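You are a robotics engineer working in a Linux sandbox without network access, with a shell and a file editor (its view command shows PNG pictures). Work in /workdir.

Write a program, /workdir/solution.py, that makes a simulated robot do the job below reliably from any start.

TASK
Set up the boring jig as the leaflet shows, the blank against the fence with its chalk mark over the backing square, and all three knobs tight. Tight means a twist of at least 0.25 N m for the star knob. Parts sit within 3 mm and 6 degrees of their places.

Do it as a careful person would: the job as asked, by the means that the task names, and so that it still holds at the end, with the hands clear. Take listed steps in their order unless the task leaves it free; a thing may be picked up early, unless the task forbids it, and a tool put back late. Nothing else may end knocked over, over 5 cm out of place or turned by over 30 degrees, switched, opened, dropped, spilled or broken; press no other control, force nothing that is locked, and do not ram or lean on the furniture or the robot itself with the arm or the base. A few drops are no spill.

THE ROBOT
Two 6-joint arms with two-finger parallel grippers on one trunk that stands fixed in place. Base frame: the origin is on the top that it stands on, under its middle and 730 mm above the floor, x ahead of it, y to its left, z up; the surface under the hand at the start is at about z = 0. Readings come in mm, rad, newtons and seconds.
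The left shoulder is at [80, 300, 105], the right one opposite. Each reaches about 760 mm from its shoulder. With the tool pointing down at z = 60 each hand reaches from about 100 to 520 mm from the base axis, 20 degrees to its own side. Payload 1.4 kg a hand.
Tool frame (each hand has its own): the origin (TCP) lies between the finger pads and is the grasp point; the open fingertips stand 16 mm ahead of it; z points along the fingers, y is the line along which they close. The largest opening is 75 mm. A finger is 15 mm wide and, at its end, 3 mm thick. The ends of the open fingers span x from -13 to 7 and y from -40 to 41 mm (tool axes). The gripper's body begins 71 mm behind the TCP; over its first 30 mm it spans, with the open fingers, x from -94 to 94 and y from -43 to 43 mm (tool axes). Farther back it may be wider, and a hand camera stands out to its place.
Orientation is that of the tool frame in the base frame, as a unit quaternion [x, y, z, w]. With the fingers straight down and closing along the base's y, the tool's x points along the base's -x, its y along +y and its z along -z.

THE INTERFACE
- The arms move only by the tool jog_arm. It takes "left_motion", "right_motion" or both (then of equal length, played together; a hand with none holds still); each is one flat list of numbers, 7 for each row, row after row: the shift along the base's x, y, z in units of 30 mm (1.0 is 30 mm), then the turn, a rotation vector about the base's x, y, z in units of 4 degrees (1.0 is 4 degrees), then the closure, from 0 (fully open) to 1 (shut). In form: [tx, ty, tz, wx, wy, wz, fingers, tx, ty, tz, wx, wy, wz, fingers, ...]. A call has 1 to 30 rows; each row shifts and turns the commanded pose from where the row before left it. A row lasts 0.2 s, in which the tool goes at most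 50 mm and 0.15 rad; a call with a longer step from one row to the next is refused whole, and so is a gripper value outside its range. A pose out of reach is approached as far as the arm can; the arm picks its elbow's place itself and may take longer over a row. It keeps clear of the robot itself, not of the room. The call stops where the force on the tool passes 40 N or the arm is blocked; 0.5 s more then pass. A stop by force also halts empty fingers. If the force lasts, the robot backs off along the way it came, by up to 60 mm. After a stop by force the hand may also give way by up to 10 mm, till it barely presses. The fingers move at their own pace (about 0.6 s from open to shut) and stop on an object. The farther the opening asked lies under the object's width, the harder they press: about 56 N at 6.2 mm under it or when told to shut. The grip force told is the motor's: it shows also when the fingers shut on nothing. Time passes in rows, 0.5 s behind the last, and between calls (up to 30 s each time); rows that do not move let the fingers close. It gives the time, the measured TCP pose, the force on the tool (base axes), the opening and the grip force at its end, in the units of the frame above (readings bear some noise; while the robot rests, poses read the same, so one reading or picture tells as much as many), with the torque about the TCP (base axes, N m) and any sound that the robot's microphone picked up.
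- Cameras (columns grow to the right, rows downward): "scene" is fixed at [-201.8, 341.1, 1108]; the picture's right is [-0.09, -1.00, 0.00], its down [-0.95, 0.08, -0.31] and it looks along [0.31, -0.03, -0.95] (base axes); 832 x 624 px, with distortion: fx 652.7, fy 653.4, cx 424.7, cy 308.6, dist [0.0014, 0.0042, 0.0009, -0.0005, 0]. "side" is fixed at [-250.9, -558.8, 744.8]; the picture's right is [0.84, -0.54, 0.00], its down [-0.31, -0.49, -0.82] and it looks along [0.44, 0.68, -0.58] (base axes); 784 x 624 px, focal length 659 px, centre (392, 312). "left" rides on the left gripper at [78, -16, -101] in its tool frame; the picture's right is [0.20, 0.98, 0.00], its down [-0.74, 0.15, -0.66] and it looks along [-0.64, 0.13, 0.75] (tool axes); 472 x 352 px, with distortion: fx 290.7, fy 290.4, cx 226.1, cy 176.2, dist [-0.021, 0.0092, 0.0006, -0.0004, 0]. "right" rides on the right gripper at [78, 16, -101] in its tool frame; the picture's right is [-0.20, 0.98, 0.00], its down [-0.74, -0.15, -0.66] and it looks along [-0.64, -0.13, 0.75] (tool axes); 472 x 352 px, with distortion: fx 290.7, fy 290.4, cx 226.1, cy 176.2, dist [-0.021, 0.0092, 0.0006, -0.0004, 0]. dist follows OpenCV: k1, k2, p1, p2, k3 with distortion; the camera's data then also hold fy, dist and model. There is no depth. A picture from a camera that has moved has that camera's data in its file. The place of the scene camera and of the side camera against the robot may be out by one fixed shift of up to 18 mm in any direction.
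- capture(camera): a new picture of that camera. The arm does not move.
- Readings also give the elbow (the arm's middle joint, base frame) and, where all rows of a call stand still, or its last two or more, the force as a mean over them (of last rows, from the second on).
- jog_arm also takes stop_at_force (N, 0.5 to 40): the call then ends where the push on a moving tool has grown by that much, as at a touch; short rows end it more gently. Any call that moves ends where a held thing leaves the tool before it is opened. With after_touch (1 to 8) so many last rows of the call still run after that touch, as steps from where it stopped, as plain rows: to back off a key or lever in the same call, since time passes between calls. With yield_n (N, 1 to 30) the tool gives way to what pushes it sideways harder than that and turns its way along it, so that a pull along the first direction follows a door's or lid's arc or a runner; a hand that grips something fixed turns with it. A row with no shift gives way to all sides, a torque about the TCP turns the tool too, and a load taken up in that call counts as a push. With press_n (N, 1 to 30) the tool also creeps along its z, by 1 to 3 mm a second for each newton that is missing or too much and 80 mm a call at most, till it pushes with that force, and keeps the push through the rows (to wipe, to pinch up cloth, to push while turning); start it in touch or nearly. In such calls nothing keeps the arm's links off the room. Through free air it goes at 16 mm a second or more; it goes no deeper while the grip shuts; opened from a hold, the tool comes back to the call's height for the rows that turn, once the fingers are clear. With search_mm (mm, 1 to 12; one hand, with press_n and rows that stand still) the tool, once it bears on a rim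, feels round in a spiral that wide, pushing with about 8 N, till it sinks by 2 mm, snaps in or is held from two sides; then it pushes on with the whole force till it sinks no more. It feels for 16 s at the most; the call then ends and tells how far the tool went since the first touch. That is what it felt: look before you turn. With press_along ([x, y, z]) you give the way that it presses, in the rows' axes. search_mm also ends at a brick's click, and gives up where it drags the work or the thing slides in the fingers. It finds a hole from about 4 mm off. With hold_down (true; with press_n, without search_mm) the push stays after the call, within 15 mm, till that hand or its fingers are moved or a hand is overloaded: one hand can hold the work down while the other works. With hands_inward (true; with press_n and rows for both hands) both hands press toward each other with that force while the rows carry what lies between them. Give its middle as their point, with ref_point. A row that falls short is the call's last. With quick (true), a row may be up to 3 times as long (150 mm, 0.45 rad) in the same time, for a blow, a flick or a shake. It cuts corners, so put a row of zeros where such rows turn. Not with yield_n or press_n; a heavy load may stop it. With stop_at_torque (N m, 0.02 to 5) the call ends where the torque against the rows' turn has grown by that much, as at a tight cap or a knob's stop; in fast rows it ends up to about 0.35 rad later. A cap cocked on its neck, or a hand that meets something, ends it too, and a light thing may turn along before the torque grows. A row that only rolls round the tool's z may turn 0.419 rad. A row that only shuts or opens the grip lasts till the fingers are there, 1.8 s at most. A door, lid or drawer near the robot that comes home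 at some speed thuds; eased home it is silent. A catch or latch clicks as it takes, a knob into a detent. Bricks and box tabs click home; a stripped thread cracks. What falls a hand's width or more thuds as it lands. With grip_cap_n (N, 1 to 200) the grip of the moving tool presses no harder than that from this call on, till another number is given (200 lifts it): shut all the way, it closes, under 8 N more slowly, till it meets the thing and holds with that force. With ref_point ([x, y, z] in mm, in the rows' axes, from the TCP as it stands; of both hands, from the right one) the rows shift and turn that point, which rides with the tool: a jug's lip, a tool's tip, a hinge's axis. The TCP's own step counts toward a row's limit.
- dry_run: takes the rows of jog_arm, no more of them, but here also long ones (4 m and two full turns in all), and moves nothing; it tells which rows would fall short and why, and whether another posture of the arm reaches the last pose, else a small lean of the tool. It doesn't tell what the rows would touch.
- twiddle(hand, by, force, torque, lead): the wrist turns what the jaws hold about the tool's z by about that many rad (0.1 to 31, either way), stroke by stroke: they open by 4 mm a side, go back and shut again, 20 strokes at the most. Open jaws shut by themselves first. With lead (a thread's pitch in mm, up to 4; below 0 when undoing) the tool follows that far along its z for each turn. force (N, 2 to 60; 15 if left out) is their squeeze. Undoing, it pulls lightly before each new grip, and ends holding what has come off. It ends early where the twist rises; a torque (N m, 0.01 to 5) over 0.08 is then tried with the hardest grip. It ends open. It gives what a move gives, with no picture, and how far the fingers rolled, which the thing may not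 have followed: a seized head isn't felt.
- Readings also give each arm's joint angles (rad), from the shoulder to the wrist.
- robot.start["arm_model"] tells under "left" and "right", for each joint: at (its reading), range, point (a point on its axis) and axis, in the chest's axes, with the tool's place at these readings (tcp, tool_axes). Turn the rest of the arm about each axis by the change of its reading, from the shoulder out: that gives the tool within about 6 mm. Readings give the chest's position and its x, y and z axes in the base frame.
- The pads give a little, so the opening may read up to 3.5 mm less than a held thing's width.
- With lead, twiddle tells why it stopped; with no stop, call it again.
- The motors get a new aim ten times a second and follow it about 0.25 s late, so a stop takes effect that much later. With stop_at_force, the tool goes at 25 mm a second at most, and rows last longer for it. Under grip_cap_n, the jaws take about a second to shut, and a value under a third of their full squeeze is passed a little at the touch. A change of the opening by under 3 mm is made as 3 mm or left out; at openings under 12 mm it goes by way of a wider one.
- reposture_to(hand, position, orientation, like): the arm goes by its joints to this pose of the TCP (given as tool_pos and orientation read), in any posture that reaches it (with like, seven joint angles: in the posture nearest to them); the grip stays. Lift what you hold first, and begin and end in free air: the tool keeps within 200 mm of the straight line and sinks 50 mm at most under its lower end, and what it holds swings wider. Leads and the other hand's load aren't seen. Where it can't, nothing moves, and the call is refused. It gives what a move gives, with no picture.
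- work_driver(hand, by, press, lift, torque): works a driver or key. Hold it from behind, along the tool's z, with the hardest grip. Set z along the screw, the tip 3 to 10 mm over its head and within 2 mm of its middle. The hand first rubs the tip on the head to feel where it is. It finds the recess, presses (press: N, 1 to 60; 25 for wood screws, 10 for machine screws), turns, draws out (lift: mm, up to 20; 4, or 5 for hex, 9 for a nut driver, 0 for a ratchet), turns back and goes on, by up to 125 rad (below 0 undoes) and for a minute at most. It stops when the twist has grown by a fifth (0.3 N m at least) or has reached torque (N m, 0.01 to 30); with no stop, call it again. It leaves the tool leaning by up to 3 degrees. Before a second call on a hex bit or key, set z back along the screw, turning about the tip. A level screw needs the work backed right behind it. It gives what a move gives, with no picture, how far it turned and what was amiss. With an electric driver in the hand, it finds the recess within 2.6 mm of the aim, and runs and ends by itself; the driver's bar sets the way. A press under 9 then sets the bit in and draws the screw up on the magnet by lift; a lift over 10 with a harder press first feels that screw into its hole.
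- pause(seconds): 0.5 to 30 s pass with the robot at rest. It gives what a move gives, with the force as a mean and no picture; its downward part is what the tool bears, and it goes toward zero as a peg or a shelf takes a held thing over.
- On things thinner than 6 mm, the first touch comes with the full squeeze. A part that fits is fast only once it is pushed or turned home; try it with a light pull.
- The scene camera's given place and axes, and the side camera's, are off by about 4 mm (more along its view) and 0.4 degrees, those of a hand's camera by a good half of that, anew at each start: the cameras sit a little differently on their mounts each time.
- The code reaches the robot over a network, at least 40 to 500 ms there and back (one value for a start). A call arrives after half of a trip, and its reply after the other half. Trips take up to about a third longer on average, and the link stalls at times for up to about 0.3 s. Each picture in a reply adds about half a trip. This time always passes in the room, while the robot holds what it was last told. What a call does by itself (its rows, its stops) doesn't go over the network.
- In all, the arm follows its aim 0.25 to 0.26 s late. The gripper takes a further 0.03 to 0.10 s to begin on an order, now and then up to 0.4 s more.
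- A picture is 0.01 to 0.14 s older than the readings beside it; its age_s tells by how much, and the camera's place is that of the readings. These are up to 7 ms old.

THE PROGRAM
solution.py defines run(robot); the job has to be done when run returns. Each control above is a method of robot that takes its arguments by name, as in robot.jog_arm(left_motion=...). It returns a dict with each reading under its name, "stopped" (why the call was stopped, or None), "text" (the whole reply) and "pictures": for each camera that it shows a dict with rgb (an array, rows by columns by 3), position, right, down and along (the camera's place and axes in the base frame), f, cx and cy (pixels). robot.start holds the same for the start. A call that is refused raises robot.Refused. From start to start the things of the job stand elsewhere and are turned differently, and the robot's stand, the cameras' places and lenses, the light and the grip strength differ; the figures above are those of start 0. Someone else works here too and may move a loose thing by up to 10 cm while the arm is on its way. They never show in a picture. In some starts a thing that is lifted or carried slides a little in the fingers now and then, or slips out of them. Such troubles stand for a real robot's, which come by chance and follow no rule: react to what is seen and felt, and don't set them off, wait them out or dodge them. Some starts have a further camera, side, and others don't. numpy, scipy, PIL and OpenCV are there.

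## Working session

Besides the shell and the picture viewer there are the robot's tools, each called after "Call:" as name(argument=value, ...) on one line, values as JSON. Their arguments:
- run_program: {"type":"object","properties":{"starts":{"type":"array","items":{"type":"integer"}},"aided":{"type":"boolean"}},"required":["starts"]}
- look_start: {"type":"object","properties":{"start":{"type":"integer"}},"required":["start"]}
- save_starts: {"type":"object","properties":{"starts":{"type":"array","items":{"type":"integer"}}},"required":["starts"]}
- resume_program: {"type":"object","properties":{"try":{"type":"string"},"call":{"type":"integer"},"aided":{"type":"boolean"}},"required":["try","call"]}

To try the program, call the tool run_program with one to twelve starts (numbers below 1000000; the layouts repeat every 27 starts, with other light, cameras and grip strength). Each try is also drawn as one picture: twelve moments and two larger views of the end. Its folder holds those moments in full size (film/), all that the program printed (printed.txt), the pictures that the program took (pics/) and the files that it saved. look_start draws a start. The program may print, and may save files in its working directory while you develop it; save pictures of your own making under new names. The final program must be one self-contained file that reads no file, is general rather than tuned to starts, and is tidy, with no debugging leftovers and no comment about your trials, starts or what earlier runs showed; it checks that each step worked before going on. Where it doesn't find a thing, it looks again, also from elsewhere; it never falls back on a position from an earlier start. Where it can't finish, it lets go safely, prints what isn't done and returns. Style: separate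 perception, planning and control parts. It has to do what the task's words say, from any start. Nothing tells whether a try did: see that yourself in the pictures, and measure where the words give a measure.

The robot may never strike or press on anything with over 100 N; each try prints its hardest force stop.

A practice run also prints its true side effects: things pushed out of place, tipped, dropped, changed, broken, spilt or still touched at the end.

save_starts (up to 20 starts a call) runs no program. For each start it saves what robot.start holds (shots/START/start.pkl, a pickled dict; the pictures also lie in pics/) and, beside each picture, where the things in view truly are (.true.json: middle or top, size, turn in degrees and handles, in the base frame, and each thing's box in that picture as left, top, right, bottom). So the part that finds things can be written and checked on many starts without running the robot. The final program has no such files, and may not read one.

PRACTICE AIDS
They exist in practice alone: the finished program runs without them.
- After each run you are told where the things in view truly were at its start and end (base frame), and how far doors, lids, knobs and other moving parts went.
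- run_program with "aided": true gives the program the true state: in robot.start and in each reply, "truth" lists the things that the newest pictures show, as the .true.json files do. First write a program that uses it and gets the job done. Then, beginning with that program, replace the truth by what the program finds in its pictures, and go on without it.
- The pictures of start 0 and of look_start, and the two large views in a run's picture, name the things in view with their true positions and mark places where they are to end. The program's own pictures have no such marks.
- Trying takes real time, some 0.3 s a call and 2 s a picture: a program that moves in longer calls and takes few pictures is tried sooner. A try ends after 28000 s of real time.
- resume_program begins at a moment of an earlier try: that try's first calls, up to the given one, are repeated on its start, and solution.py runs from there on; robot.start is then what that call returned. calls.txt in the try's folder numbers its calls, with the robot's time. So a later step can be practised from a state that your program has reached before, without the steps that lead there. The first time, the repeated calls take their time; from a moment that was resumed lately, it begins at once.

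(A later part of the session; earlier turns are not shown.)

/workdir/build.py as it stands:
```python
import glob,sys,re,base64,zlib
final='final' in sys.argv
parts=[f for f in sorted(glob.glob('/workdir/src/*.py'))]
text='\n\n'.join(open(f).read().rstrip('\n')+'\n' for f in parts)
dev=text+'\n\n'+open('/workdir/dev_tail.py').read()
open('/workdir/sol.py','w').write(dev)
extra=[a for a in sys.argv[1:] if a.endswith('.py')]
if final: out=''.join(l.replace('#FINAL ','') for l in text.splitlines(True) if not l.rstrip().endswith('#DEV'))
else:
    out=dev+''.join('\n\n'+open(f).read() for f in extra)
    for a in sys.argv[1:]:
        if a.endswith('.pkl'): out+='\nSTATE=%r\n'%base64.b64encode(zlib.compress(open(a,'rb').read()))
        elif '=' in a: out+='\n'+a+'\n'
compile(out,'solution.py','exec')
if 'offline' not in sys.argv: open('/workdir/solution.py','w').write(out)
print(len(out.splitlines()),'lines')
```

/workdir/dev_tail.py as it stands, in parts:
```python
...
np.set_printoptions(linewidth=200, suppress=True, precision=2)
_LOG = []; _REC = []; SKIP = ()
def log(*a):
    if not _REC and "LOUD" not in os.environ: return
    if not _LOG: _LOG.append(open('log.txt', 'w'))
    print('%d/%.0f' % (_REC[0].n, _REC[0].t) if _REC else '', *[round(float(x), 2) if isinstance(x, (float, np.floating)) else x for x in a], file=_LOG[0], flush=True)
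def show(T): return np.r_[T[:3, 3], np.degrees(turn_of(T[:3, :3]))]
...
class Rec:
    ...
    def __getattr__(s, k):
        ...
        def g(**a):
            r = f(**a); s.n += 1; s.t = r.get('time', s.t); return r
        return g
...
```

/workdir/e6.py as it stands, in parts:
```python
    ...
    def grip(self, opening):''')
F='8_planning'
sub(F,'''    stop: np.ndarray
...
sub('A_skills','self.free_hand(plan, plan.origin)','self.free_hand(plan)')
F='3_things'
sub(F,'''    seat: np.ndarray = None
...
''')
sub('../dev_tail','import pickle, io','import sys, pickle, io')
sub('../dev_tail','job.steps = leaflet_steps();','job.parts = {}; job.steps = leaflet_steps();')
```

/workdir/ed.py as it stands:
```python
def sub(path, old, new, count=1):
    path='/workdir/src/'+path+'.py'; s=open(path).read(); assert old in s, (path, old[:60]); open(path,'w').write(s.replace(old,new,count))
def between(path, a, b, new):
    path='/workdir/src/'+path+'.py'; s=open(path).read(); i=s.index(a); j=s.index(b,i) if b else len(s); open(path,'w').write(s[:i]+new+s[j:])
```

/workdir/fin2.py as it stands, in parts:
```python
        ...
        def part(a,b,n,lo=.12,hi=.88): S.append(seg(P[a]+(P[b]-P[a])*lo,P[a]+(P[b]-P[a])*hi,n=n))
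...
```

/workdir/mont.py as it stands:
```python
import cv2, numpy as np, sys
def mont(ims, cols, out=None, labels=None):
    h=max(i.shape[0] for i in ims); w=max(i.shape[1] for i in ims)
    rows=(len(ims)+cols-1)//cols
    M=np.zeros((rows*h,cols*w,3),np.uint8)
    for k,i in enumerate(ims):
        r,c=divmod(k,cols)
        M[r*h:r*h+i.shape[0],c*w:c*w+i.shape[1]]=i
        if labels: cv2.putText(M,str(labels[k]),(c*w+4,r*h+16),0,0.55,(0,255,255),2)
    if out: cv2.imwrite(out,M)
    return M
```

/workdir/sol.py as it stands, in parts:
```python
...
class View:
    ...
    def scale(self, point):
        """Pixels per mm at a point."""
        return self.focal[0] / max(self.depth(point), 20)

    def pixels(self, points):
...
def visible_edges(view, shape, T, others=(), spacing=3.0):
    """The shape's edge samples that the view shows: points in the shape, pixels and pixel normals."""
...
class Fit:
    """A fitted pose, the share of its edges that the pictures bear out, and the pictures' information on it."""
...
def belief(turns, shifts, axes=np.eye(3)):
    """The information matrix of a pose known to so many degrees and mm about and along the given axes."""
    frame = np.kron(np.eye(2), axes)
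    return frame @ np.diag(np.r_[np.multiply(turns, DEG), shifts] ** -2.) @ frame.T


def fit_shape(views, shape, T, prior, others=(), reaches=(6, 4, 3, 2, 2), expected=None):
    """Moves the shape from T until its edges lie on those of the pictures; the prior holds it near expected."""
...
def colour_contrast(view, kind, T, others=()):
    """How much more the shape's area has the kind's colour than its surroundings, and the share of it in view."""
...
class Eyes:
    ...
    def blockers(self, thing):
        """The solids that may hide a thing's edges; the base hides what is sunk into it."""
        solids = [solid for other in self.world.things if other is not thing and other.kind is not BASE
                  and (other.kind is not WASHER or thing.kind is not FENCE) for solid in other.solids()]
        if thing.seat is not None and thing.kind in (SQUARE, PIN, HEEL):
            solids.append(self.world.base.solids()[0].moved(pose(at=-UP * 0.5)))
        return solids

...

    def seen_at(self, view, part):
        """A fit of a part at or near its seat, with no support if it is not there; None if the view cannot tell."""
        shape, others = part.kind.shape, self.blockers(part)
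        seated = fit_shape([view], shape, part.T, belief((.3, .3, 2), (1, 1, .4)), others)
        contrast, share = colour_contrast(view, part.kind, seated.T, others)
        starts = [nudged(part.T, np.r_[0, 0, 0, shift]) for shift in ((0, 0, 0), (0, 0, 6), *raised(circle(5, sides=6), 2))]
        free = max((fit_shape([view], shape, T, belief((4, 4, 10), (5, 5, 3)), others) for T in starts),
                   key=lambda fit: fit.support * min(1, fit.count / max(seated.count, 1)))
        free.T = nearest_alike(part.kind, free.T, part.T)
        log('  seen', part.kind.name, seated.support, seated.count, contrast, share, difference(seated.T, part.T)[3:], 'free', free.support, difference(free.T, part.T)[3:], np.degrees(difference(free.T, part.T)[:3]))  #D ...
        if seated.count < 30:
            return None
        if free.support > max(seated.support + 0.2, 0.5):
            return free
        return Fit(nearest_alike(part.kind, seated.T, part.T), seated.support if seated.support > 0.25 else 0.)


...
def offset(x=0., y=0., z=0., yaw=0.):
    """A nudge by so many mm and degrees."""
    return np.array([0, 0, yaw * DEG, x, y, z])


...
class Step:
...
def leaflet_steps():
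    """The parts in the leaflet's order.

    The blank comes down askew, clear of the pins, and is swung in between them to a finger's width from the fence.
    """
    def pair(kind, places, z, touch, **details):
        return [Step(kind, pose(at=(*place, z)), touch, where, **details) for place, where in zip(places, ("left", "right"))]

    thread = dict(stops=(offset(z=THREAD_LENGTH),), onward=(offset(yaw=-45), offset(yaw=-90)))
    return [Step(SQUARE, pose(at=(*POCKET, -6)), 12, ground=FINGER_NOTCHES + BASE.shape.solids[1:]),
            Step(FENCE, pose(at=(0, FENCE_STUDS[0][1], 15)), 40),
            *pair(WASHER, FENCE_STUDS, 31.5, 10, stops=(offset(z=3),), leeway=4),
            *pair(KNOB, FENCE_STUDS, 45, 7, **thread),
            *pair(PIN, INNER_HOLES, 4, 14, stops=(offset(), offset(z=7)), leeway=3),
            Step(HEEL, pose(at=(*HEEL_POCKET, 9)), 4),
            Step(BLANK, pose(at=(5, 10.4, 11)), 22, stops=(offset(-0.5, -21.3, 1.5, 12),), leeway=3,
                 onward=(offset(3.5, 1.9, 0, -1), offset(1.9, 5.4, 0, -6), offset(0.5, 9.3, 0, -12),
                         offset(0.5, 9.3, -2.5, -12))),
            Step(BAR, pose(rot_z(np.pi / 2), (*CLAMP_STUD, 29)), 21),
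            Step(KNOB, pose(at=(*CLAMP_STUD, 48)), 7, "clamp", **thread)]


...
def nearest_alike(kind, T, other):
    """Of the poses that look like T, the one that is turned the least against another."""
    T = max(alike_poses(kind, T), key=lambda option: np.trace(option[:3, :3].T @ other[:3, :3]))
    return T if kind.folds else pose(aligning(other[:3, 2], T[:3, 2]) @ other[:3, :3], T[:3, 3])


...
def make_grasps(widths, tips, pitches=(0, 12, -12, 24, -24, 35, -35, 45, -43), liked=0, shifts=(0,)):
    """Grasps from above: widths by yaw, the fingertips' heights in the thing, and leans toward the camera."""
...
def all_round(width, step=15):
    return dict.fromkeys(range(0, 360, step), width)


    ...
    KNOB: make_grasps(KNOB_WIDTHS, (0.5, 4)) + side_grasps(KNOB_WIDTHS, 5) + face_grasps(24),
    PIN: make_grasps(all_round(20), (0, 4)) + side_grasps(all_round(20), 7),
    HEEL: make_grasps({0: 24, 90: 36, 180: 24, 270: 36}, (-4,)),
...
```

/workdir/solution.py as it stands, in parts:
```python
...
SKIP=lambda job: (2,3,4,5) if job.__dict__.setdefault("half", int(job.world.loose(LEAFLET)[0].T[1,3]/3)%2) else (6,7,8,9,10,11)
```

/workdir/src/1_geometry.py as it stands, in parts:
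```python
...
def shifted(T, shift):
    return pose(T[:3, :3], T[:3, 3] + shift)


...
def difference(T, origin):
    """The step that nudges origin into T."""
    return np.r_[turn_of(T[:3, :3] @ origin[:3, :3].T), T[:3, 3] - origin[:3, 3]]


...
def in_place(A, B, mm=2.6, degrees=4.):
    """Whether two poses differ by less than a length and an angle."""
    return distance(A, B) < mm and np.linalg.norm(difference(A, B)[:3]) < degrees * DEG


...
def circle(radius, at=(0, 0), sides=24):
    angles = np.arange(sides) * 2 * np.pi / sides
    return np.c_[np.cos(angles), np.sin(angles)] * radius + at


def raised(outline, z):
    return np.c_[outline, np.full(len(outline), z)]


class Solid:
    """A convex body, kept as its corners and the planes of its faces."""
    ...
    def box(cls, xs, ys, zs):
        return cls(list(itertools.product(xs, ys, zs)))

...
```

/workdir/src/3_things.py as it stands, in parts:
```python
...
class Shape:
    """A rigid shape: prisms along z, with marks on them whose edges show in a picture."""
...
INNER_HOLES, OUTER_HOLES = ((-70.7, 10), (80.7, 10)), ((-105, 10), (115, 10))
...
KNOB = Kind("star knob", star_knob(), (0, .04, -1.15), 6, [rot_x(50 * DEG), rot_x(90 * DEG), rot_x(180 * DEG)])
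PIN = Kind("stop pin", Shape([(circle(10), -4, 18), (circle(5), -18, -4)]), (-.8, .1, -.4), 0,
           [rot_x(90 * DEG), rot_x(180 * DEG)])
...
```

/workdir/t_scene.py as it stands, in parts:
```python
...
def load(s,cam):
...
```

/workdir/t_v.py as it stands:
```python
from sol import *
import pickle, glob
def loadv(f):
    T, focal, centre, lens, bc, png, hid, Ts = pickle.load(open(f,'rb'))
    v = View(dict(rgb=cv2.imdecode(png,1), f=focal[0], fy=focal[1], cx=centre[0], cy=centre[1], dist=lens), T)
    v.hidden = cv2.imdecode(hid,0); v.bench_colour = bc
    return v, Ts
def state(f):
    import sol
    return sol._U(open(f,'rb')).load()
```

```bash
cd /workdir && grep ' + ' o1.txt | grep -v 'fence\|washer' | cut -c1-170 | head -60; grep ' - ' o1.txt | awk '{for(i=1;i<=NF;i++) if($i ~ /^[0-9]\.[0-9]+$/){print $5,$i; break}}' | sort -k2 -n | tail -8
```

```text
start1 64 +   seen backing square 0.57 136 0.0 0.0 [-0.68 -0.69  0.36] free 0.77 [-0.69 -0.34  0.68] [2.23 0.2  0.02]
start11 50 +   seen backing square 0.54 136 0.0 0.0 [-0.6   0.68  0.21] free 0.77 [-0.57  0.24  0.5 ] [-2.45  0.22  0.04]
start12 58 +   seen backing square 0.52 137 0.0 0.0 [-0.3  -0.84  1.05] free 0.74 [-0.19 -0.94  1.7 ] [ 1.59 -0.94 -0.53]
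start24 47 +   seen backing square 0.52 137 0.0 0.0 [-0.37 -0.82  0.89] free 0.72 [-0.22 -0.87  1.56] [ 1.66 -0.94 -0.52]
start25 54 +   seen backing square 0.71 136 0.0 0.0 [-0.66  0.53  0.46] free 0.73 [-0.31 -0.19 -0.02] [-1.26 -0.66  1.03]
start3 46 +   seen backing square 0.53 137 0.0 0.0 [ 0.01 -1.02  1.4 ] free 0.68 [ 0.44 -2.16  3.28] [ 0.28 -0.24 -0.11]
start8 79 +   seen backing square 0.56 137 0.0 0.0 [-0.53 -0.88  1.19] free 0.72 [-0.54 -0.81  1.36] [ 1.69 -0.21 -0.13]
start9 77 +   seen backing square 0.62 137 0.0 0.0 [-0.5  -1.02  1.23] free 0.71 [ 0.44 -0.77  1.03] [1.47 0.42 0.39]
start11 117 +   seen stop pin 0.39 105 0.0 0.0 [ 1.25 -0.41 -0.64] free 0.75 [-0.48  1.12 -3.98] [ 1.62 -0.83 -0.01]
start11 184 +   seen heel block 0.36 127 0.0 0.0 [0.04 0.35 0.01] free 0.42 [ 0.21 -1.57  4.3 ] [ 4.3  -0.19  2.13]
start12 54 +   seen backing square 0.57 136 0.0 0.0 [-0.57 -0.78  0.5 ] free 0.76 [-0.51 -0.58  1.14] [ 2.06 -0.61 -0.28]
start24 48 +   seen backing square 0.55 137 0.0 0.0 [-0.16 -0.81  1.29] free 0.69 [ 0.46 -1.88  3.31] [ 0.16 -0.11 -0.05]
start3 47 +   seen backing square 0.5 137 0.0 0.0 [-0.27 -0.94  1.2 ] free 0.69 [ 0.47 -2.41  3.64] [ 0.06 -0.25 -0.08]
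start3 118 +   seen stop pin 0.39 101 0.0 0.0 [ 1.51 -0.37 -0.61] free 0.73 [-1.05  1.54 -5.06] [ 1.75 -0.55  0.  ]
start3 146 +   seen stop pin 0.35 105 0.0 0.0 [ 1.24 -1.   -0.53] free 0.66 [ 1.13  0.78 -3.27] [-0.05 -1.67 -0.  ]
start3 190 +   seen heel block 0.67 126 0.0 0.0 [-0.06  0.45 -0.39] free 0.72 [ 0.72  0.54 -1.31] [ 0.38 -0.98  0.33]
start3 224 +   seen blank 0.72 249 0.69 0.38 [ 0.26 -1.28 -0.4 ] free 0.73 [ 0.29 -1.14 -0.67] [ 0.16  0.05 -0.21]
start3 252 +   seen clamp bar 0.51 299 0.77 0.31 [-0.2   0.02 -0.2 ] free 0.58 [ 0.04  0.19 -0.88] [-0.37 -0.64  0.12]
start8 71 +   seen backing square 0.57 137 0.0 0.0 [-0.56 -0.82  1.13] free 0.72 [-0.57 -0.74  1.3 ] [ 1.68 -0.47 -0.36]
start8 129 +   seen stop pin 0.41 105 0.0 0.0 [ 1.05  1.33 -0.51] free 0.61 [ 0.67  0.03 -2.  ] [-1.61 -1.04 -0.  ]
start8 160 +   seen stop pin 0.38 105 0.0 0.0 [ 0.02  0.75 -0.08] free 0.63 [-0.48  1.8  -4.79] [ 1.33 -0.92  0.  ]
start8 737 +   seen clamp bar 0.41 299 0.62 0.96 [-0.85 -0.24  0.18] free 0.46 [-4.38 -0.29  0.17] [-0.37 -7.02  0.07]
start9 255 +   seen stop pin 0.4 105 0.0 0.0 [ 1.14  0.92 -0.44] free 0.6 [-0.06 -0.88 -3.87] [-1.83 -0.82 -0.  ]
start9 281 +   seen stop pin 0.51 103 0.0 0.0 [ 0.56  0.5  -0.45] free 0.51 [ 0.94  1.34 -2.58] [ 4.78 -6.12 -0.01]
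start9 420 +   seen blank 0.81 328 0.71 0.68 [ 0.55 -1.52 -0.08] free 0.81 [ 0.55 -1.55 -0.09] [0.11 0.13 0.15]
start9 444 +   seen clamp bar 0.59 299 0.82 0.67 [ 0.74 -0.15  0.43] free 0.75 [ 0.46 -0.15 -2.35] [-0.11 -5.36  0.27]
blank 0.25
washer 0.25
stop 0.26
blank 0.29
clamp 0.29
heel 0.29
heel 0.33
blank 0.36
```

```bash
cd /workdir && python3 -c "
import json
d=json.load(open('shots/3/pics/000_scene.true.json'))
for t in (d if isinstance(d,list) else d.get('things',d)): print(t)
" | cut -c1-260; ls runs | tail -20
```

```text
{'name': 'backing square', 'centre': [228.0, 183.0, 6.0], 'size': [50.0, 50.0, 12.0], 'yaw': 49.0, 'tilt': 0, 'foot_top_z': [0.0, 12.0], 'box': [431, 377, 465, 412]}
{'name': 'beech fence', 'centre': [439.0, 396.0, 15.0], 'size': [280.0, 40.0, 30.0], 'yaw': -88.0, 'tilt': 0, 'foot_top_z': [0.0, 30.0], 'box': [352, 197, 479, 291]}
{'name': 'washer', 'centre': [333.0, 726.0, 25.0], 'size': [24.0, 23.0, 3.0], 'yaw': -92.0, 'tilt': 0, 'foot_top_z': [23.0, 26.0], 'box': [244, 190, 256, 201]}
{'name': 'stop pin', 'centre': [146.0, 607.0, 18.0], 'size': [20.0, 20.0, 36.0], 'yaw': 28.0, 'tilt': 0, 'foot_top_z': [0.0, 36.0], 'box': [230, 296, 243, 309]}
{'name': 'washer', 'centre': [283.0, 728.0, 25.0], 'size': [24.0, 23.0, 3.0], 'yaw': -92.0, 'tilt': 0, 'foot_top_z': [23.0, 26.0], 'box': [227, 209, 240, 220]}
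{'name': 'stop pin', 'centre': [107.0, 726.0, 18.0], 'size': [20.0, 20.0, 36.0], 'yaw': 156.0, 'tilt': 0, 'foot_top_z': [0.0, 36.0], 'box': [168, 278, 183, 291]}
{'name': 'opener blank', 'centre': [239.0, 77.0, 11.0], 'size': [130.0, 46.0, 22.0], 'yaw': -168.0, 'tilt': 0, 'foot_top_z': [0.0, 22.0], 'box': [475, 383, 525, 461]}
{'name': 'heel block', 'centre': [116.0, 525.0, 13.0], 'size': [36.0, 24.0, 26.0], 'yaw': -15.0, 'tilt': 0, 'foot_top_z': [0.0, 26.0], 'box': [250, 327, 275, 352]}
{'name': 'clamp bar', 'centre': [474.0, 186.0, 7.0], 'size': [28.0, 94.0, 14.0], 'yaw': -171.0, 'tilt': 0, 'foot_top_z': [0.0, 14.0], 'box': [492, 271, 543, 305]}
{'name': 'star knob', 'centre': [424.0, 777.0, 12.0], 'size': [42.0, 38.0, 24.0], 'yaw': -156.0, 'tilt': 0, 'foot_top_z': [0.0, 24.0], 'box': [249, 141, 270, 161]}
{'name': 'star knob', 'centre': [468.0, 673.0, 12.0], 'size': [42.0, 38.0, 24.0], 'yaw': -65.0, 'tilt': 0, 'foot_top_z': [0.0, 24.0], 'box': [303, 151, 323, 171]}
{'name': 'star knob', 'centre': [336.0, 681.0, 27.0], 'size': [42.0, 38.0, 24.0], 'yaw': 178.0, 'tilt': 0, 'foot_top_z': [15.0, 39.0], 'box': [256, 194, 279, 215]}
{'name': 'cross screw', 'centre': [463.0, -242.0, 24.0], 'size': [11.0, 11.0, 15.0], 'yaw': -90.0, 'tilt': 0, 'foot_top_z': [16.0, 31.0], 'box': [717, 414, 724, 421]}
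{'name': 'thumb nut', 'centre': [463.0, -353.0, 23.0], 'size': [25.0, 25.0, 15.0], 'yaw': -90.0, 'tilt': 0, 'foot_top_z': [15.0, 30.0], 'box': [769, 455, 779, 462]}
{'name': 'oak backboard', 'centre': [318.0, -350.0, 41.0], 'size': [300.0, 130.0, 82.0], 'yaw': -90.0, 'tilt': 0, 'foot_top_z': [0.0, 82.0], 'box': [638, 443, 812, 585]}
{'name': 'screw block', 'centre': [463.0, -220.0, 11.0], 'size': [90.0, 40.0, 22.0], 'yaw': -90.0, 'tilt': 0, 'foot_top_z': [0.0, 22.0], 'box': [676, 388, 735, 436]}
017_start5
018_start12
019_start12
020_start12
021_start1
021_start11
021_start12
021_start24
021_start25
021_start3
021_start8
021_start9
022_start1
022_start11
022_start12
022_start24
022_start25
022_start3
022_start8
022_start9
```

```bash
cd /workdir && grep -h "pin\|holder" runs/022_start3/*.txt | grep -v "examine\|STEP\|survey" | cut -c1-300 | head; ls runs/022_start3 | grep o_ | tr '\n' ' '; ls runs/022_start3 | grep -v '^[ov]_\|state_'
```

```text
81/190   refine stop pin 0.43 115 [-0.42 -0.43 -0.01  0.01  0.07 -9.07]
118/254   refine stop pin 0.4 99 [ 1.73 -0.56 -0.23 -0.03 -0.09 -4.71]
118/254   refine stop pin 0.74 72 [-1.05  1.56 -5.08  1.77 -0.6   1.7 ]
122/263   refine stop pin 0.46 115 [-1.38 -0.48 -0.    0.    0.03  0.98]
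146/303   refine stop pin 0.44 105 [ 0.91  0.81 -0.05  0.09 -0.03 -0.28]
146/303   refine stop pin 0.65 73 [ 0.88  1.69 -4.35  0.45 -1.45  4.34]
o_0024_inspect.jpg o_0026_take.jpg o_0033_sight.jpg o_0038_sight.jpg o_0047_check.jpg o_0049_inspect.jpg o_0051_take.jpg o_0058_sight.jpg o_0061_sight.jpg o_0077_check.jpg o_0079_inspect.jpg o_0081_take.jpg o_0088_sight.jpg o_0094_sight.jpg o_0100_sight.jpg o_0107_sight.jpg o_0118_check.jpg o_0120_inspect.jpg o_0122_take.jpg o_0129_sight.jpg o_0136_sight.jpg o_0146_check.jpg o_0148_inspect.jpg o_0150_take.jpg o_0157_sight.jpg o_0162_sight.jpg o_0178_sight.jpg o_0183_sight.jpg o_0190_check.jpg o_0192_inspect.jpg o_0194_take.jpg o_0201_sight.jpg o_0204_sight.jpg o_0214_check.jpg o_0224_check.jpg o_0226_inspect.jpg o_0228_take.jpg o_0237_sight.jpg o_0243_sight.jpg o_0252_check.jpg o_0254_inspect.jpg o_0256_take.jpg o_0267_inspect.jpg o_0269_take.jpg o_0277_inspect.jpg o_0279_take.jpg o_0288_inspect.jpg o_0290_take.jpg o_0298_sight.jpg o_0306_inspect.jpg o_0308_take.jpg o_0315_sight.jpg o_0321_sight.jpg o_0337_sight.jpg o_0342_sight.jpg o_0360_sight.jpg o_0365_sight.jpg o_0385_sight.jpg o_0390_sight.jpg o_0452_check.jpg calibration_left.pkl
calls.txt
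film
film.png
log.txt
pics
printed.txt
solution.py
```

```bash
cd /workdir && cat > t_pin.py <<'E'
from t_v import *
from mont import mont
ims=[];lab=[]
for f in ['runs/022_start3/v_0079_inspect.pkl','runs/022_start3/v_0081_take.pkl','runs/022_start3/v_0088_sight.pkl','runs/022_start3/v_0118_check.pkl','runs/022_start3/v_0146_check.pkl','runs/022_start9/v_0255_check.pkl']:
    v,Ts=loadv(f); T=Ts[0]
    c=v.pixels(T[:3,3]); z=6; r=int(32*v.scale(T[:3,3])); z=420/(2*r)
    M=np.array([[z,0,210-z*c[0]],[0,z,210-z*c[1]]])
    im=cv2.warpAffine(v.rgb[...,::-1],M,(420,420),flags=cv2.INTER_CUBIC)
    for p in visible_edges(v,PIN.shape,T)[1]: cv2.circle(im,tuple(np.round(M@np.r_[p,1]).astype(int).tolist()),1,(0,255,0),-1)
    ims.append(im); lab.append(f[9:]); print(show(T))
mont(ims,3,'v/a.png',lab)
E
python3 t_pin.py
```

```text
[100.03 729.29  17.99   0.02   0.07  10.54]
[ 99.61 728.86  17.98   0.02   0.14  -9.07]
[279.36 526.36  63.87  -1.11  -2.76 -45.06]
[284.3  522.89  42.59   0.1   -0.09 -49.56]
[283.56 372.77  41.99   0.11   0.06 -60.3 ]
[286.16  17.74  42.02   0.13  -0.13 -47.48]
```

View /workdir/v/a.png

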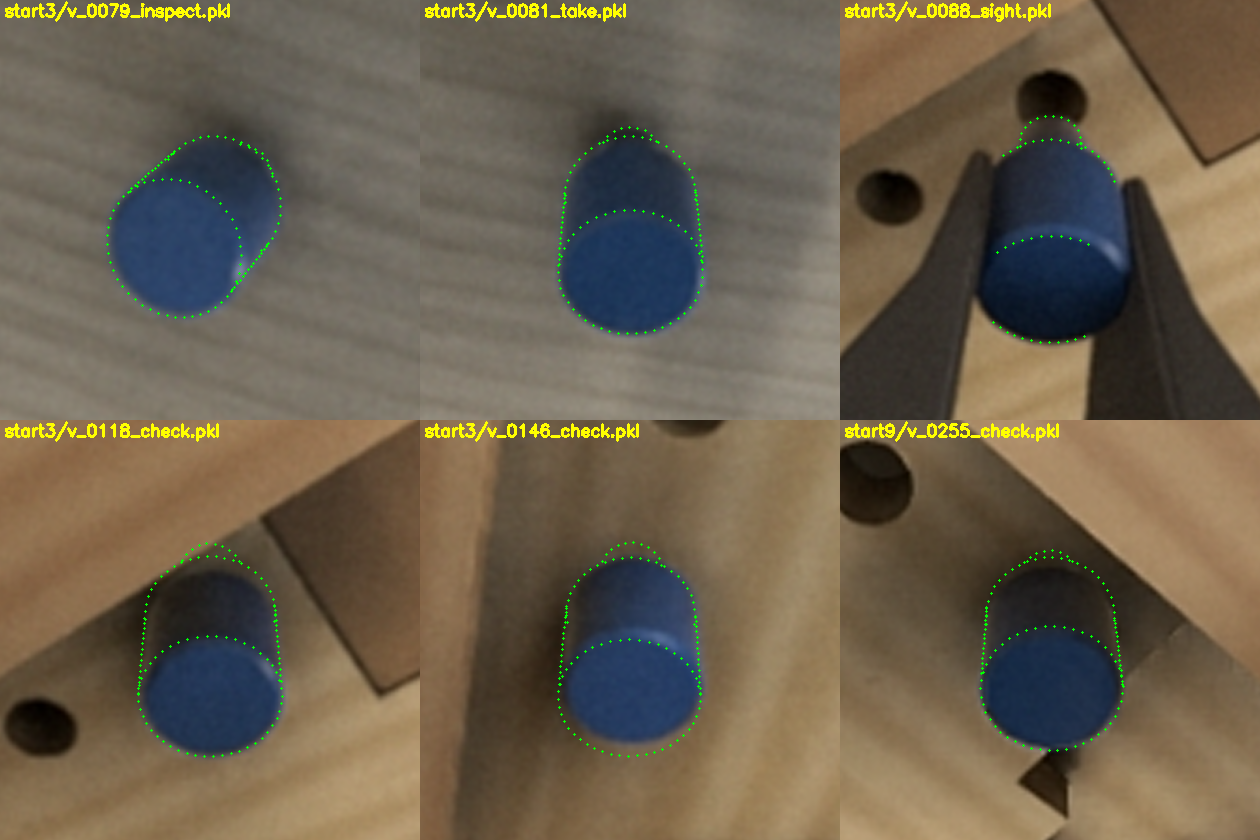

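```bash
cd /workdir && cat > t_pin.py <<'E'
from t_v import *
import re
views=[]
for run in glob.glob('runs/022_*'):
    for f in sorted(glob.glob(run+'/v_*.pkl')):
        if 'sight' in f: continue
        d=pickle.load(open(f,'rb')); T=d[-1][0] if d[-1] else None
        if T is None: continue
        if (abs(T[2,3]-18)<.5 or abs(T[2,3]-42)<1) and T[2,2]>.99:
            v,Ts=loadv(f)
            c=colour_contrast(v,PIN,T)[0]
            if c>.3: views.append((v,T,f))
print(len(views))
for r,top,neck in [(10,18,-4),(10,18,-2),(9.7,18,-2),(9.7,17.7,-1.7),(9.5,18,-2),(9.5,17.5,-1.5),(10,18,0),(9.7,18,0),(9.7,18,-4)]:
    sh=Shape([(circle(r),neck,top),(circle(5),-18,neck)])
    out=[[],[]]
    for v,T,f in views:
        seated=T[2,3]>30
        T=T.copy(); T[2,3]=T[2,3]-2 if seated else 18
        oth=[Solid.box((-2000,2000),(-2000,2000),(0,T[2,3]-2.5))] if seated else []
        fit=fit_shape([v],sh,T,belief((.15,.15,1),(5,5,.3)),oth)
        out[int(seated)].append(fit.support)
    print(r,top,neck,np.mean(out[0]).round(3),np.mean(out[1]).round(3),np.round(out[1],2))
E
python3 t_pin.py
```

```text
35
10 18 -4 0.424 0.586 [0.55 0.52 0.57 0.56 0.61 0.7 ]
10 18 -2 0.46 0.501 [0.49 0.4  0.48 0.49 0.49 0.66]
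9.7 18 -2 0.46 0.502 [0.51 0.49 0.52 0.5  0.52 0.47]
9.7 17.7 -1.7 0.454 0.526 [0.51 0.53 0.58 0.57 0.55 0.4 ]
9.5 18 -2 0.424 0.479 [0.43 0.48 0.53 0.55 0.46 0.42]
9.5 17.5 -1.5 0.407 0.431 [0.37 0.43 0.45 0.5  0.41 0.42]
10 18 0 0.433 0.576 [0.51 0.54 0.59 0.58 0.59 0.65]
9.7 18 0 0.41 0.477 [0.45 0.49 0.59 0.49 0.51 0.33]
9.7 18 -4 0.451 0.526 [0.46 0.54 0.63 0.53 0.57 0.43]
```

```bash
cd /workdir && cat ed.py && python3 - <<'E'
from ed import *
sub('3_things', "Shape([(circle(10), -4, 18), (circle(5), -18, -4)])", "Shape([(circle(10), -2, 18), (circle(5), -18, -2)])")
sub('8_planning', "*pair(PIN, INNER_HOLES, 4, 14, stops=(offset(), offset(z=7)), leeway=3)", "*pair(PIN, INNER_HOLES, 2, 16, stops=(offset(), offset(z=7)), leeway=3)")
sub('8_planning', "make_grasps(all_round(20), (0, 4))", "make_grasps(all_round(20), (2, 6))")
between('7_eyes', "    def seen_at(", None, '''    def seen_at(self, view, part):
        """A fit of a part at or near its seat, with no support if it is not there; None if the view cannot tell."""
        kind, others = part.kind, self.blockers(part)
        seated = fit_shape([view], kind.shape, part.T, belief((.3, .3, 2), (1, 1, .4)), others)
        if seated.count < 30:
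            return None
        starts = [shifted(part.T, shift) for shift in ((0, 0, 0), (0, 0, 6), *raised(circle(5, sides=6), 2))]
        free = max((fit_shape([view], kind.shape, T, belief((4, 4, 10), (5, 5, 3)), others) for T in starts),
                   key=lambda fit: fit.support * min(1, fit.count / seated.count))
        free.T = nearest_alike(kind, free.T, part.T)
        log('  seen', kind.name, seated.support, seated.count, difference(seated.T, part.T)[3:], 'free', free.support, difference(free.T, part.T)[3:], np.degrees(difference(free.T, part.T)[:3]))  #DEV
        if (free.support > max(seated.support + 0.22, 0.55) and not in_place(free.T, part.T, 4.5, 5)
                and free.T[2, 3] > part.T[2, 3] - 2):
            return free
        return Fit(nearest_alike(kind, seated.T, part.T), seated.support if seated.support > 0.3 else 0.)
''')
E
python3 build.py offline
```

```text
def sub(path, old, new, count=1):
    path='/workdir/src/'+path+'.py'; s=open(path).read(); assert old in s, (path, old[:60]); open(path,'w').write(s.replace(old,new,count))
def between(path, a, b, new):
    path='/workdir/src/'+path+'.py'; s=open(path).read(); i=s.index(a); j=s.index(b,i) if b else len(s); open(path,'w').write(s[:i]+new+s[j:])
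2733 lines
```

```bash
cd /workdir && python3 - <<'E'
from ed import *
sub('../dev_tail', "_LOG = []; _REC = []; SKIP = ()", "_LOG = []; _REC = []; SKIP = (); LIMIT = 2400")
sub('../dev_tail', "            r = f(**a); s.n += 1;", "            if s.t > LIMIT: raise SystemExit\n            r = f(**a); s.n += 1;")
E
python3 build.py
```

```text
2734 lines
```

Call:
run_program(starts=[109,111,120,132,121,134,114,113])

```text
start 109: the program ran to its end; ended at 406 s after 140 calls; force stops 0; side effects: none; picture: runs/023_start109/film.png
truly, at the start (base frame, mm): backing square middle [277.0, -305.0, 6.0], turned -44.0 degrees; beech fence middle [431.0, -70.0, 15.0], turned -94.0 degrees; washer middle [343.0, 238.0, 25.0], turned -99.0 degrees; stop pin middle [18.0, 91.0, 18.0], turned 26.0 degrees; washer middle [293.0, 246.0, 25.0], turned -99.0 degrees; stop pin middle [119.0, 66.0, 18.0], turned -4.0 degrees; opener blank middle [280.0, -423.0, 11.0], turned 127.0 degrees; heel block middle [14.0, -101.0, 13.0], turned 135.0 degrees; clamp bar middle [403.0, -302.0, 7.0], turned 81.0 degrees; star knob middle [485.0, 201.0, 12.0], turned 155.0 degrees; star knob middle [405.0, 144.0, 27.0], turned 163.0 degrees; star knob middle [328.0, 161.0, 27.0], turned 35.0 degrees; knob board middle [345.0, 205.0, 14.0], turned -99.0 degrees; stop holder middle [208.0, 185.0, 10.0], turned -90.0 degrees; cross screwdriver middle [338.0, -525.0, 15.0], turned 0.0 degrees; jig leaflet middle [612.0, -109.0, 133.0], turned -93.0 degrees
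truly, at the end (base frame, mm): backing square middle [288.0, -20.0, 32.0], turned 0.0 degrees; beech fence middle [431.0, -70.0, 15.0], turned -94.0 degrees; washer middle [343.0, 238.0, 25.0], turned -99.0 degrees; stop pin middle [18.0, 91.0, 18.0], turned 26.0 degrees; washer middle [293.0, 246.0, 25.0], turned -99.0 degrees; stop pin middle [119.0, 66.0, 18.0], turned -4.0 degrees; opener blank middle [280.0, -423.0, 11.0], turned 127.0 degrees; heel block middle [14.0, -101.0, 13.0], turned 135.0 degrees; clamp bar middle [403.0, -302.0, 7.0], turned 81.0 degrees; star knob middle [485.0, 201.0, 12.0], turned 155.0 degrees; star knob middle [405.0, 144.0, 27.0], turned 163.0 degrees; star knob middle [328.0, 161.0, 27.0], turned 35.0 degrees; cross screwdriver middle [338.0, -525.0, 15.0], turned 0.0 degrees; knob board middle [345.0, 205.0, 14.0], turned -99.0 degrees; cast opener middle [258.0, -615.0, 17.0], turned 0.0 degrees; stop holder middle [208.0, 185.0, 10.0], turned -90.0 degrees
Trying again: the fence has moved.
Trying again: the fence has moved.
Trying again: the fence has moved.
Trying again: the fence has moved.
Trying again: the fence has moved.
Trying again: the fence has moved.
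Stopped: the fence has moved. Not done: fence, left washer, right washer, left star knob, right star knob, left stop pin, right stop pin, heel block, blank, clamp bar, clamp star knob.

start 111: the program ran to its end; ended at 1432 s after 555 calls; force stops 0; side effects: none; picture: runs/023_start111/film.png
truly, at the start (base frame, mm): backing square middle [228.0, 183.0, 6.0], turned 49.0 degrees; beech fence middle [439.0, 396.0, 15.0], turned -88.0 degrees; washer middle [333.0, 726.0, 25.0], turned -92.0 degrees; stop pin middle [146.0, 607.0, 18.0], turned 28.0 degrees; washer middle [283.0, 728.0, 25.0], turned -92.0 degrees; stop pin middle [107.0, 726.0, 18.0], turned 156.0 degrees; opener blank middle [239.0, 77.0, 11.0], turned -168.0 degrees; heel block middle [116.0, 525.0, 13.0], turned -15.0 degrees; clamp bar middle [474.0, 186.0, 7.0], turned -171.0 degrees; star knob middle [424.0, 777.0, 12.0], turned -156.0 degrees; star knob middle [468.0, 673.0, 12.0], turned -65.0 degrees; star knob middle [336.0, 681.0, 27.0], turned 178.0 degrees; cross screw middle [463.0, -242.0, 24.0], turned -90.0 degrees; thumb nut middle [463.0, -353.0, 23.0], turned -90.0 degrees; oak backboard middle [318.0, -350.0, 41.0], turned -90.0 degrees; screw block middle [463.0, -220.0, 11.0], turned -90.0 degrees
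truly, at the end (base frame, mm): backing square middle [288.0, 480.0, 32.0], turned 91.0 degrees; beech fence middle [332.0, 450.0, 53.0], turned -89.0 degrees; washer middle [333.0, 336.0, 69.0], turned -75.0 degrees; stop pin middle [289.0, 369.0, 40.0], turned -32.0 degrees; washer middle [332.0, 566.0, 69.0], turned -106.0 degrees; stop pin middle [288.0, 521.0, 40.0], turned 113.0 degrees; opener blank middle [289.0, 445.0, 49.0], turned -89.0 degrees; heel block middle [210.0, 414.0, 47.0], turned -90.0 degrees; clamp bar middle [243.0, 414.0, 67.0], turned -89.0 degrees; star knob middle [331.0, 565.0, 83.0], turned 52.0 degrees; star knob middle [333.0, 335.0, 83.0], turned 45.0 degrees; star knob middle [244.0, 415.0, 86.0], turned -17.0 degrees; cross screw middle [463.0, -242.0, 24.0], turned -90.0 degrees; thumb nut middle [463.0, -353.0, 23.0], turned -90.0 degrees; oak backboard middle [318.0, -350.0, 41.0], turned -90.0 degrees; screw block middle [463.0, -220.0, 11.0], turned -90.0 degrees
The jig is set up.

start 120: the program ran to its end; ended at 1641 s after 599 calls; force stops 0; side effects: none; picture: runs/023_start120/film.png
truly, at the start (base frame, mm): backing square middle [104.0, 86.0, 6.0], turned 21.0 degrees; beech fence middle [423.0, 250.0, 15.0], turned -90.0 degrees; washer middle [335.0, 527.0, 25.0], turned -90.0 degrees; stop pin middle [481.0, 288.0, 18.0], turned 86.0 degrees; washer middle [285.0, 527.0, 25.0], turned -90.0 degrees; stop pin middle [281.0, 604.0, 18.0], turned 111.0 degrees; opener blank middle [174.0, -65.0, 11.0], turned -14.0 degrees; heel block middle [366.0, -25.0, 13.0], turned -144.0 degrees; clamp bar middle [313.0, -133.0, 7.0], turned -100.0 degrees; star knob middle [484.0, 522.0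, 12.0], turned 124.0 degrees; star knob middle [464.0, 446.0, 12.0], turned -141.0 degrees; star knob middle [289.0, 468.0, 27.0], turned -113.0 degrees; cross screwdriver middle [338.0, -225.0, 15.0], turned 0.0 degrees; cross screw middle [463.0, -398.0, 24.0], turned -90.0 degrees; stop holder middle [208.0, 485.0, 10.0], turned -90.0 degrees; screw block middle [463.0, -420.0, 11.0], turned -90.0 degrees
truly, at the end (base frame, mm): backing square middle [288.0, 280.0, 32.0], turned 180.0 degrees; beech fence middle [331.0, 251.0, 53.0], turned -90.0 degrees; washer middle [332.0, 365.0, 69.0], turned -122.0 degrees; stop pin middle [289.0, 321.0, 40.0], turned 103.0 degrees; washer middle [331.0, 135.0, 69.0], turned -165.0 degrees; stop pin middle [288.0, 169.0, 40.0], turned 22.0 degrees; opener blank middle [288.0, 245.0, 49.0], turned -90.0 degrees; heel block middle [209.0, 216.0, 47.0], turned -90.0 degrees; clamp bar middle [244.0, 215.0, 67.0], turned -90.0 degrees; star knob middle [331.0, 135.0, 83.0], turned 112.0 degrees; star knob middle [332.0, 365.0, 83.0], turned 47.0 degrees; star knob middle [243.0, 215.0, 86.0], turned 27.0 degrees; stop holder middle [208.0, 485.0, 10.0], turned -90.0 degrees; cast opener middle [258.0, -315.0, 17.0], turned 0.0 degrees; oak backboard middle [318.0, -550.0, 41.0], turned -90.0 degrees; knob board middle [343.0, 495.0, 14.0], turned -90.0 degrees
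Trying again: the stop pin does not go into its place.
Trying again: the stop pin is not where it was.
The jig is set up.

start 132: the program ran to its end; ended at 1397 s after 557 calls; force stops 0; side effects: none; picture: runs/023_start132/film.png
truly, at the start (base frame, mm): backing square middle [60.0, 129.0, 6.0], turned 26.0 degrees; beech fence middle [420.0, 370.0, 15.0], turned -94.0 degrees; washer middle [371.0, 671.0, 25.0], turned -107.0 degrees; stop pin middle [102.0, 486.0, 18.0], turned -144.0 degrees; washer middle [323.0, 686.0, 25.0], turned -107.0 degrees; stop pin middle [15.0, 573.0, 18.0], turned 12.0 degrees; opener blank middle [360.0, 50.0, 11.0], turned -30.0 degrees; heel block middle [419.0, 155.0, 13.0], turned 101.0 degrees; clamp bar middle [262.0, 166.0, 7.0], turned -92.0 degrees; star knob middle [437.0, 694.0, 14.0], turned 164.0 degrees; star knob middle [435.0, 615.0, 27.0], turned 93.0 degrees; star knob middle [310.0, 595.0, 27.0], turned 177.0 degrees; cross screw middle [463.0, -298.0, 24.0], turned -90.0 degrees; cross screw middle [463.0, -342.0, 24.0], turned -90.0 degrees; screw block middle [463.0, -320.0, 11.0], turned -90.0 degrees; jig base middle [278.0, 350.0, 41.0], turned -90.0 degrees
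truly, at the end (base frame, mm): backing square middle [288.0, 380.0, 32.0], turned 180.0 degrees; beech fence middle [331.0, 350.0, 53.0], turned -90.0 degrees; washer middle [331.0, 235.0, 69.0], turned 178.0 degrees; stop pin middle [288.0, 421.0, 40.0], turned 170.0 degrees; washer middle [331.0, 465.0, 69.0], turned -138.0 degrees; stop pin middle [288.0, 270.0, 40.0], turned -93.0 degrees; opener blank middle [288.0, 345.0, 49.0], turned -90.0 degrees; heel block middle [210.0, 316.0, 47.0], turned 90.0 degrees; clamp bar middle [243.0, 316.0, 67.0], turned -90.0 degrees; star knob middle [243.0, 315.0, 86.0], turned -89.0 degrees; star knob middle [332.0, 465.0, 83.0], turned -74.0 degrees; star knob middle [332.0, 235.0, 83.0], turned -19.0 degrees; cross screw middle [463.0, -298.0, 24.0], turned -90.0 degrees; cross screw middle [463.0, -342.0, 24.0], turned -90.0 degrees; screw block middle [463.0, -320.0, 11.0], turned -90.0 degrees; thumb nut middle [463.0, -453.0, 23.0], turned -90.0 degrees
The jig is set up.

start 121: the program ran to its end; ended at 419 s after 154 calls; force stops 0; side effects: none; picture: runs/023_start121/film.png
truly, at the start (base frame, mm): backing square middle [83.0, -157.0, 6.0], turned -179.0 degrees; beech fence middle [441.0, -63.0, 15.0], turned -77.0 degrees; washer middle [329.0, 234.0, 25.0], turned -95.0 degrees; stop pin middle [320.0, 302.0, 18.0], turned 125.0 degrees; washer middle [279.0, 238.0, 25.0], turned -95.0 degrees; stop pin middle [66.0, -67.0, 18.0], turned 108.0 degrees; opener blank middle [270.0, -332.0, 11.0], turned 9.0 degrees; heel block middle [387.0, -271.0, 13.0], turned 21.0 degrees; clamp bar middle [457.0, -314.0, 7.0], turned -3.0 degrees; star knob middle [471.0, 224.0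, 12.0], turned -76.0 degrees; star knob middle [468.0, 127.0, 12.0], turned 177.0 degrees; star knob middle [373.0, 190.0, 27.0], turned 86.0 degrees; knob board middle [334.0, 201.0, 14.0], turned -95.0 degrees; stop holder middle [208.0, 185.0, 10.0], turned -90.0 degrees; cross screwdriver middle [338.0, -525.0, 15.0], turned 0.0 degrees; jig base middle [278.0, -50.0, 41.0], turned -90.0 degrees
truly, at the end (base frame, mm): backing square middle [288.0, -20.0, 32.0], turned 180.0 degrees; beech fence middle [441.0, -63.0, 15.0], turned -77.0 degrees; washer middle [329.0, 234.0, 25.0], turned -95.0 degrees; stop pin middle [320.0, 302.0, 18.0], turned 125.0 degrees; washer middle [279.0, 238.0, 25.0], turned -95.0 degrees; stop pin middle [66.0, -67.0, 18.0], turned 108.0 degrees; opener blank middle [270.0, -332.0, 11.0], turned 9.0 degrees; heel block middle [387.0, -271.0, 13.0], turned 21.0 degrees; clamp bar middle [457.0, -314.0, 7.0], turned -3.0 degrees; star knob middle [471.0, 224.0, 12.0], turned -76.0 degrees; star knob middle [468.0, 127.0, 12.0], turned 177.0 degrees; star knob middle [373.0, 190.0, 27.0], turned 86.0 degrees; cross screwdriver middle [338.0, -525.0, 15.0], turned 0.0 degrees; cast opener middle [258.0, -615.0, 17.0], turned 0.0 degrees; knob board middle [334.0, 201.0, 14.0], turned -95.0 degrees; stop holder middle [208.0, 185.0, 10.0], turned -90.0 degrees
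Trying again: the fence has moved.
Trying again: the fence is not under the hand.
Trying again: the fence has moved.
Trying again: the fence is not under the hand.
Trying again: the fence has moved.
Trying again: the fence has moved.
Stopped: the fence has moved. Not done: fence, left washer, right washer, left star knob, right star knob, left stop pin, right stop pin, heel block, blank, clamp bar, clamp star knob.

start 134: the program ran to its end; ended at 836 s after 373 calls; force stops 0; side effects: none; picture: runs/023_start134/film.png
truly, at the start (base frame, mm): backing square middle [22.0, 128.0, 6.0], turned -154.0 degrees; beech fence middle [376.0, 224.0, 15.0], turned -97.0 degrees; washer middle [298.0, 570.0, 25.0], turned -91.0 degrees; stop pin middle [481.0, 493.0, 18.0], turned 55.0 degrees; washer middle [248.0, 571.0, 25.0], turned -91.0 degrees; stop pin middle [80.0, 611.0, 10.0], turned -9.0 degrees; opener blank middle [289.0, -39.0, 11.0], turned -63.0 degrees; heel block middle [122.0, 79.0, 13.0], turned 77.0 degrees; clamp bar middle [120.0, -22.0, 7.0], turned 157.0 degrees; star knob middle [358.0, 569.0, 27.0], turned -91.0 degrees; star knob middle [407.0, 487.0, 12.0], turned -45.0 degrees; star knob middle [297.0, 506.0, 27.0], turned -91.0 degrees; cross screw middle [413.0, -348.0, 24.0], turned -90.0 degrees; screw block middle [413.0, -370.0, 11.0], turned -90.0 degrees; cross screw middle [413.0, -392.0, 24.0], turned -90.0 degrees; knob board middle [306.0, 538.0, 14.0], turned -91.0 degrees
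truly, at the end (base frame, mm): backing square middle [238.0, 330.0, 32.0], turned -1.0 degrees; beech fence middle [281.0, 300.0, 53.0], turned -90.0 degrees; washer middle [292.0, 581.0, 23.0], turned -95.0 degrees; stop pin middle [481.0, 493.0, 18.0], turned 55.0 degrees; washer middle [281.0, 415.0, 70.0], turned -118.0 degrees; stop pin middle [80.0, 611.0, 10.0], turned -9.0 degrees; opener blank middle [289.0, -39.0, 11.0], turned -63.0 degrees; heel block middle [122.0, 79.0, 13.0], turned 77.0 degrees; clamp bar middle [120.0, -22.0, 7.0], turned 157.0 degrees; star knob middle [358.0, 569.0, 27.0], turned -91.0 degrees; star knob middle [407.0, 487.0, 12.0], turned -45.0 degrees; star knob middle [297.0, 506.0, 27.0], turned -91.0 degrees; oak backboard middle [268.0, -500.0, 41.0], turned -90.0 degrees; knob board middle [305.0, 538.0, 14.0], turned -91.0 degrees; stop holder middle [75.0, 521.0, 10.0], turned -106.0 degrees; jig base middle [228.0, 300.0, 41.0], turned -90.0 degrees
Trying again: the washer does not go into its place.
Trying again: the washer is not under the hand.
Trying again: the washer is not where it was.
Trying again: no washer is to be seen.
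Trying again: no washer is to be seen.
Trying again: no washer is to be seen.
Trying again: no washer is to be seen.
Stopped: no washer is to be seen. Not done: right washer, left star knob, right star knob, left stop pin, right stop pin, heel block, blank, clamp bar, clamp star knob.

start 114: the program ran to its end; ended at 1524 s after 623 calls; force stops 0; side effects: none; picture: runs/023_start114/film.png
truly, at the start (base frame, mm): backing square middle [144.0, -197.0, 6.0], turned 86.0 degrees; beech fence middle [439.0, 60.0, 15.0], turned 98.0 degrees; washer middle [323.0, 423.0, 25.0], turned -87.0 degrees; stop pin middle [374.0, 526.0, 18.0], turned -10.0 degrees; washer middle [273.0, 420.0, 25.0], turned -87.0 degrees; stop pin middle [141.0, 244.0, 18.0], turned 1.0 degrees; opener blank middle [306.0, -190.0, 11.0], turned -65.0 degrees; heel block middle [119.0, 14.0, 13.0], turned -47.0 degrees; clamp bar middle [77.0, 101.0, 7.0], turned 155.0 degrees; star knob middle [394.0, 391.0, 27.0], turned -82.0 degrees; star knob middle [390.0, 311.0, 19.0], turned 148.0 degrees; star knob middle [326.0, 359.0, 27.0], turned -87.0 degrees; cross screwdriver middle [338.0, -325.0, 15.0], turned 0.0 degrees; knob board middle [333.0, 391.0, 14.0], turned -87.0 degrees; jig base middle [278.0, 150.0, 41.0], turned -90.0 degrees; cast opener middle [258.0, -415.0, 17.0], turned 0.0 degrees
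truly, at the end (base frame, mm): backing square middle [288.0, 181.0, 32.0], turned -180.0 degrees; beech fence middle [332.0, 151.0, 53.0], turned 90.0 degrees; washer middle [332.0, 36.0, 69.0], turned -147.0 degrees; stop pin middle [289.0, 69.0, 40.0], turned -87.0 degrees; washer middle [332.0, 266.0, 69.0], turned -118.0 degrees; stop pin middle [289.0, 221.0, 40.0], turned -129.0 degrees; opener blank middle [288.0, 146.0, 49.0], turned -90.0 degrees; heel block middle [209.0, 115.0, 47.0], turned -90.0 degrees; clamp bar middle [244.0, 115.0, 67.0], turned -90.0 degrees; star knob middle [332.0, 265.0, 83.0], turned 104.0 degrees; star knob middle [244.0, 115.0, 86.0], turned 99.0 degrees; star knob middle [332.0, 35.0, 83.0], turned 51.0 degrees; cast opener middle [258.0, -415.0, 17.0], turned 0.0 degrees; stop holder middle [208.0, 385.0, 10.0], turned -90.0 degrees; knob board middle [332.0, 391.0, 14.0], turned -87.0 degrees; cross screwdriver middle [338.0, -325.0, 15.0], turned 0.0 degrees
The jig is set up.

start 113: the program ran to its end; ended at 2034 s after 869 calls; force stops 0; side effects: none; picture: runs/023_start113/film.png
truly, at the start (base frame, mm): backing square middle [29.0, -155.0, 6.0], turned 169.0 degrees; beech fence middle [369.0, -21.0, 15.0], turned -87.0 degrees; washer middle [267.0, 298.0, 25.0], turned -91.0 degrees; stop pin middle [387.0, 168.0, 18.0], turned -171.0 degrees; washer middle [217.0, 299.0, 25.0], turned -91.0 degrees; stop pin middle [101.0, -6.0, 18.0], turned -149.0 degrees; opener blank middle [224.0, -303.0, 11.0], turned -145.0 degrees; heel block middle [435.0, -237.0, 13.0], turned 25.0 degrees; clamp bar middle [364.0, -322.0, 7.0], turned -77.0 degrees; star knob middle [408.0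, 286.0, 12.0], turned 141.0 degrees; star knob middle [326.0, 233.0, 27.0], turned -91.0 degrees; star knob middle [266.0, 234.0, 27.0], turned -91.0 degrees; knob board middle [275.0, 266.0, 14.0], turned -91.0 degrees; cross screwdriver middle [288.0, -475.0, 15.0], turned 0.0 degrees; stop holder middle [158.0, 235.0, 10.0], turned -90.0 degrees; jig leaflet middle [561.0, 26.0, 133.0], turned -89.0 degrees
truly, at the end (base frame, mm): backing square middle [239.0, 30.0, 32.0], turned 180.0 degrees; beech fence middle [282.0, -1.0, 53.0], turned -90.0 degrees; washer middle [280.0, -115.0, 69.0], turned -153.0 degrees; stop pin middle [239.0, 71.0, 40.0], turned -79.0 degrees; washer middle [283.0, 115.0, 69.0], turned -122.0 degrees; stop pin middle [237.0, -81.0, 40.0], turned 34.0 degrees; opener blank middle [239.0, -5.0, 49.0], turned -90.0 degrees; heel block middle [160.0, -34.0, 47.0], turned 89.0 degrees; clamp bar middle [194.0, -35.0, 67.0], turned -90.0 degrees; star knob middle [283.0, 115.0, 83.0], turned -136.0 degrees; star knob middle [193.0, -35.0, 86.0], turned 32.0 degrees; star knob middle [281.0, -115.0, 83.0], turned 52.0 degrees; knob board middle [275.0, 266.0, 14.0], turned -91.0 degrees; cross screwdriver middle [288.0, -475.0, 15.0], turned 0.0 degrees; cast opener middle [208.0, -565.0, 17.0], turned 0.0 degrees; stop holder middle [158.0, 235.0, 10.0], turned -90.0 degrees
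Trying again: the fingers met something on their way down.
Trying again: the fence does not go into its place.
Trying again: the fence has moved.
Trying again: the fence has moved.
The jig is set up.
```

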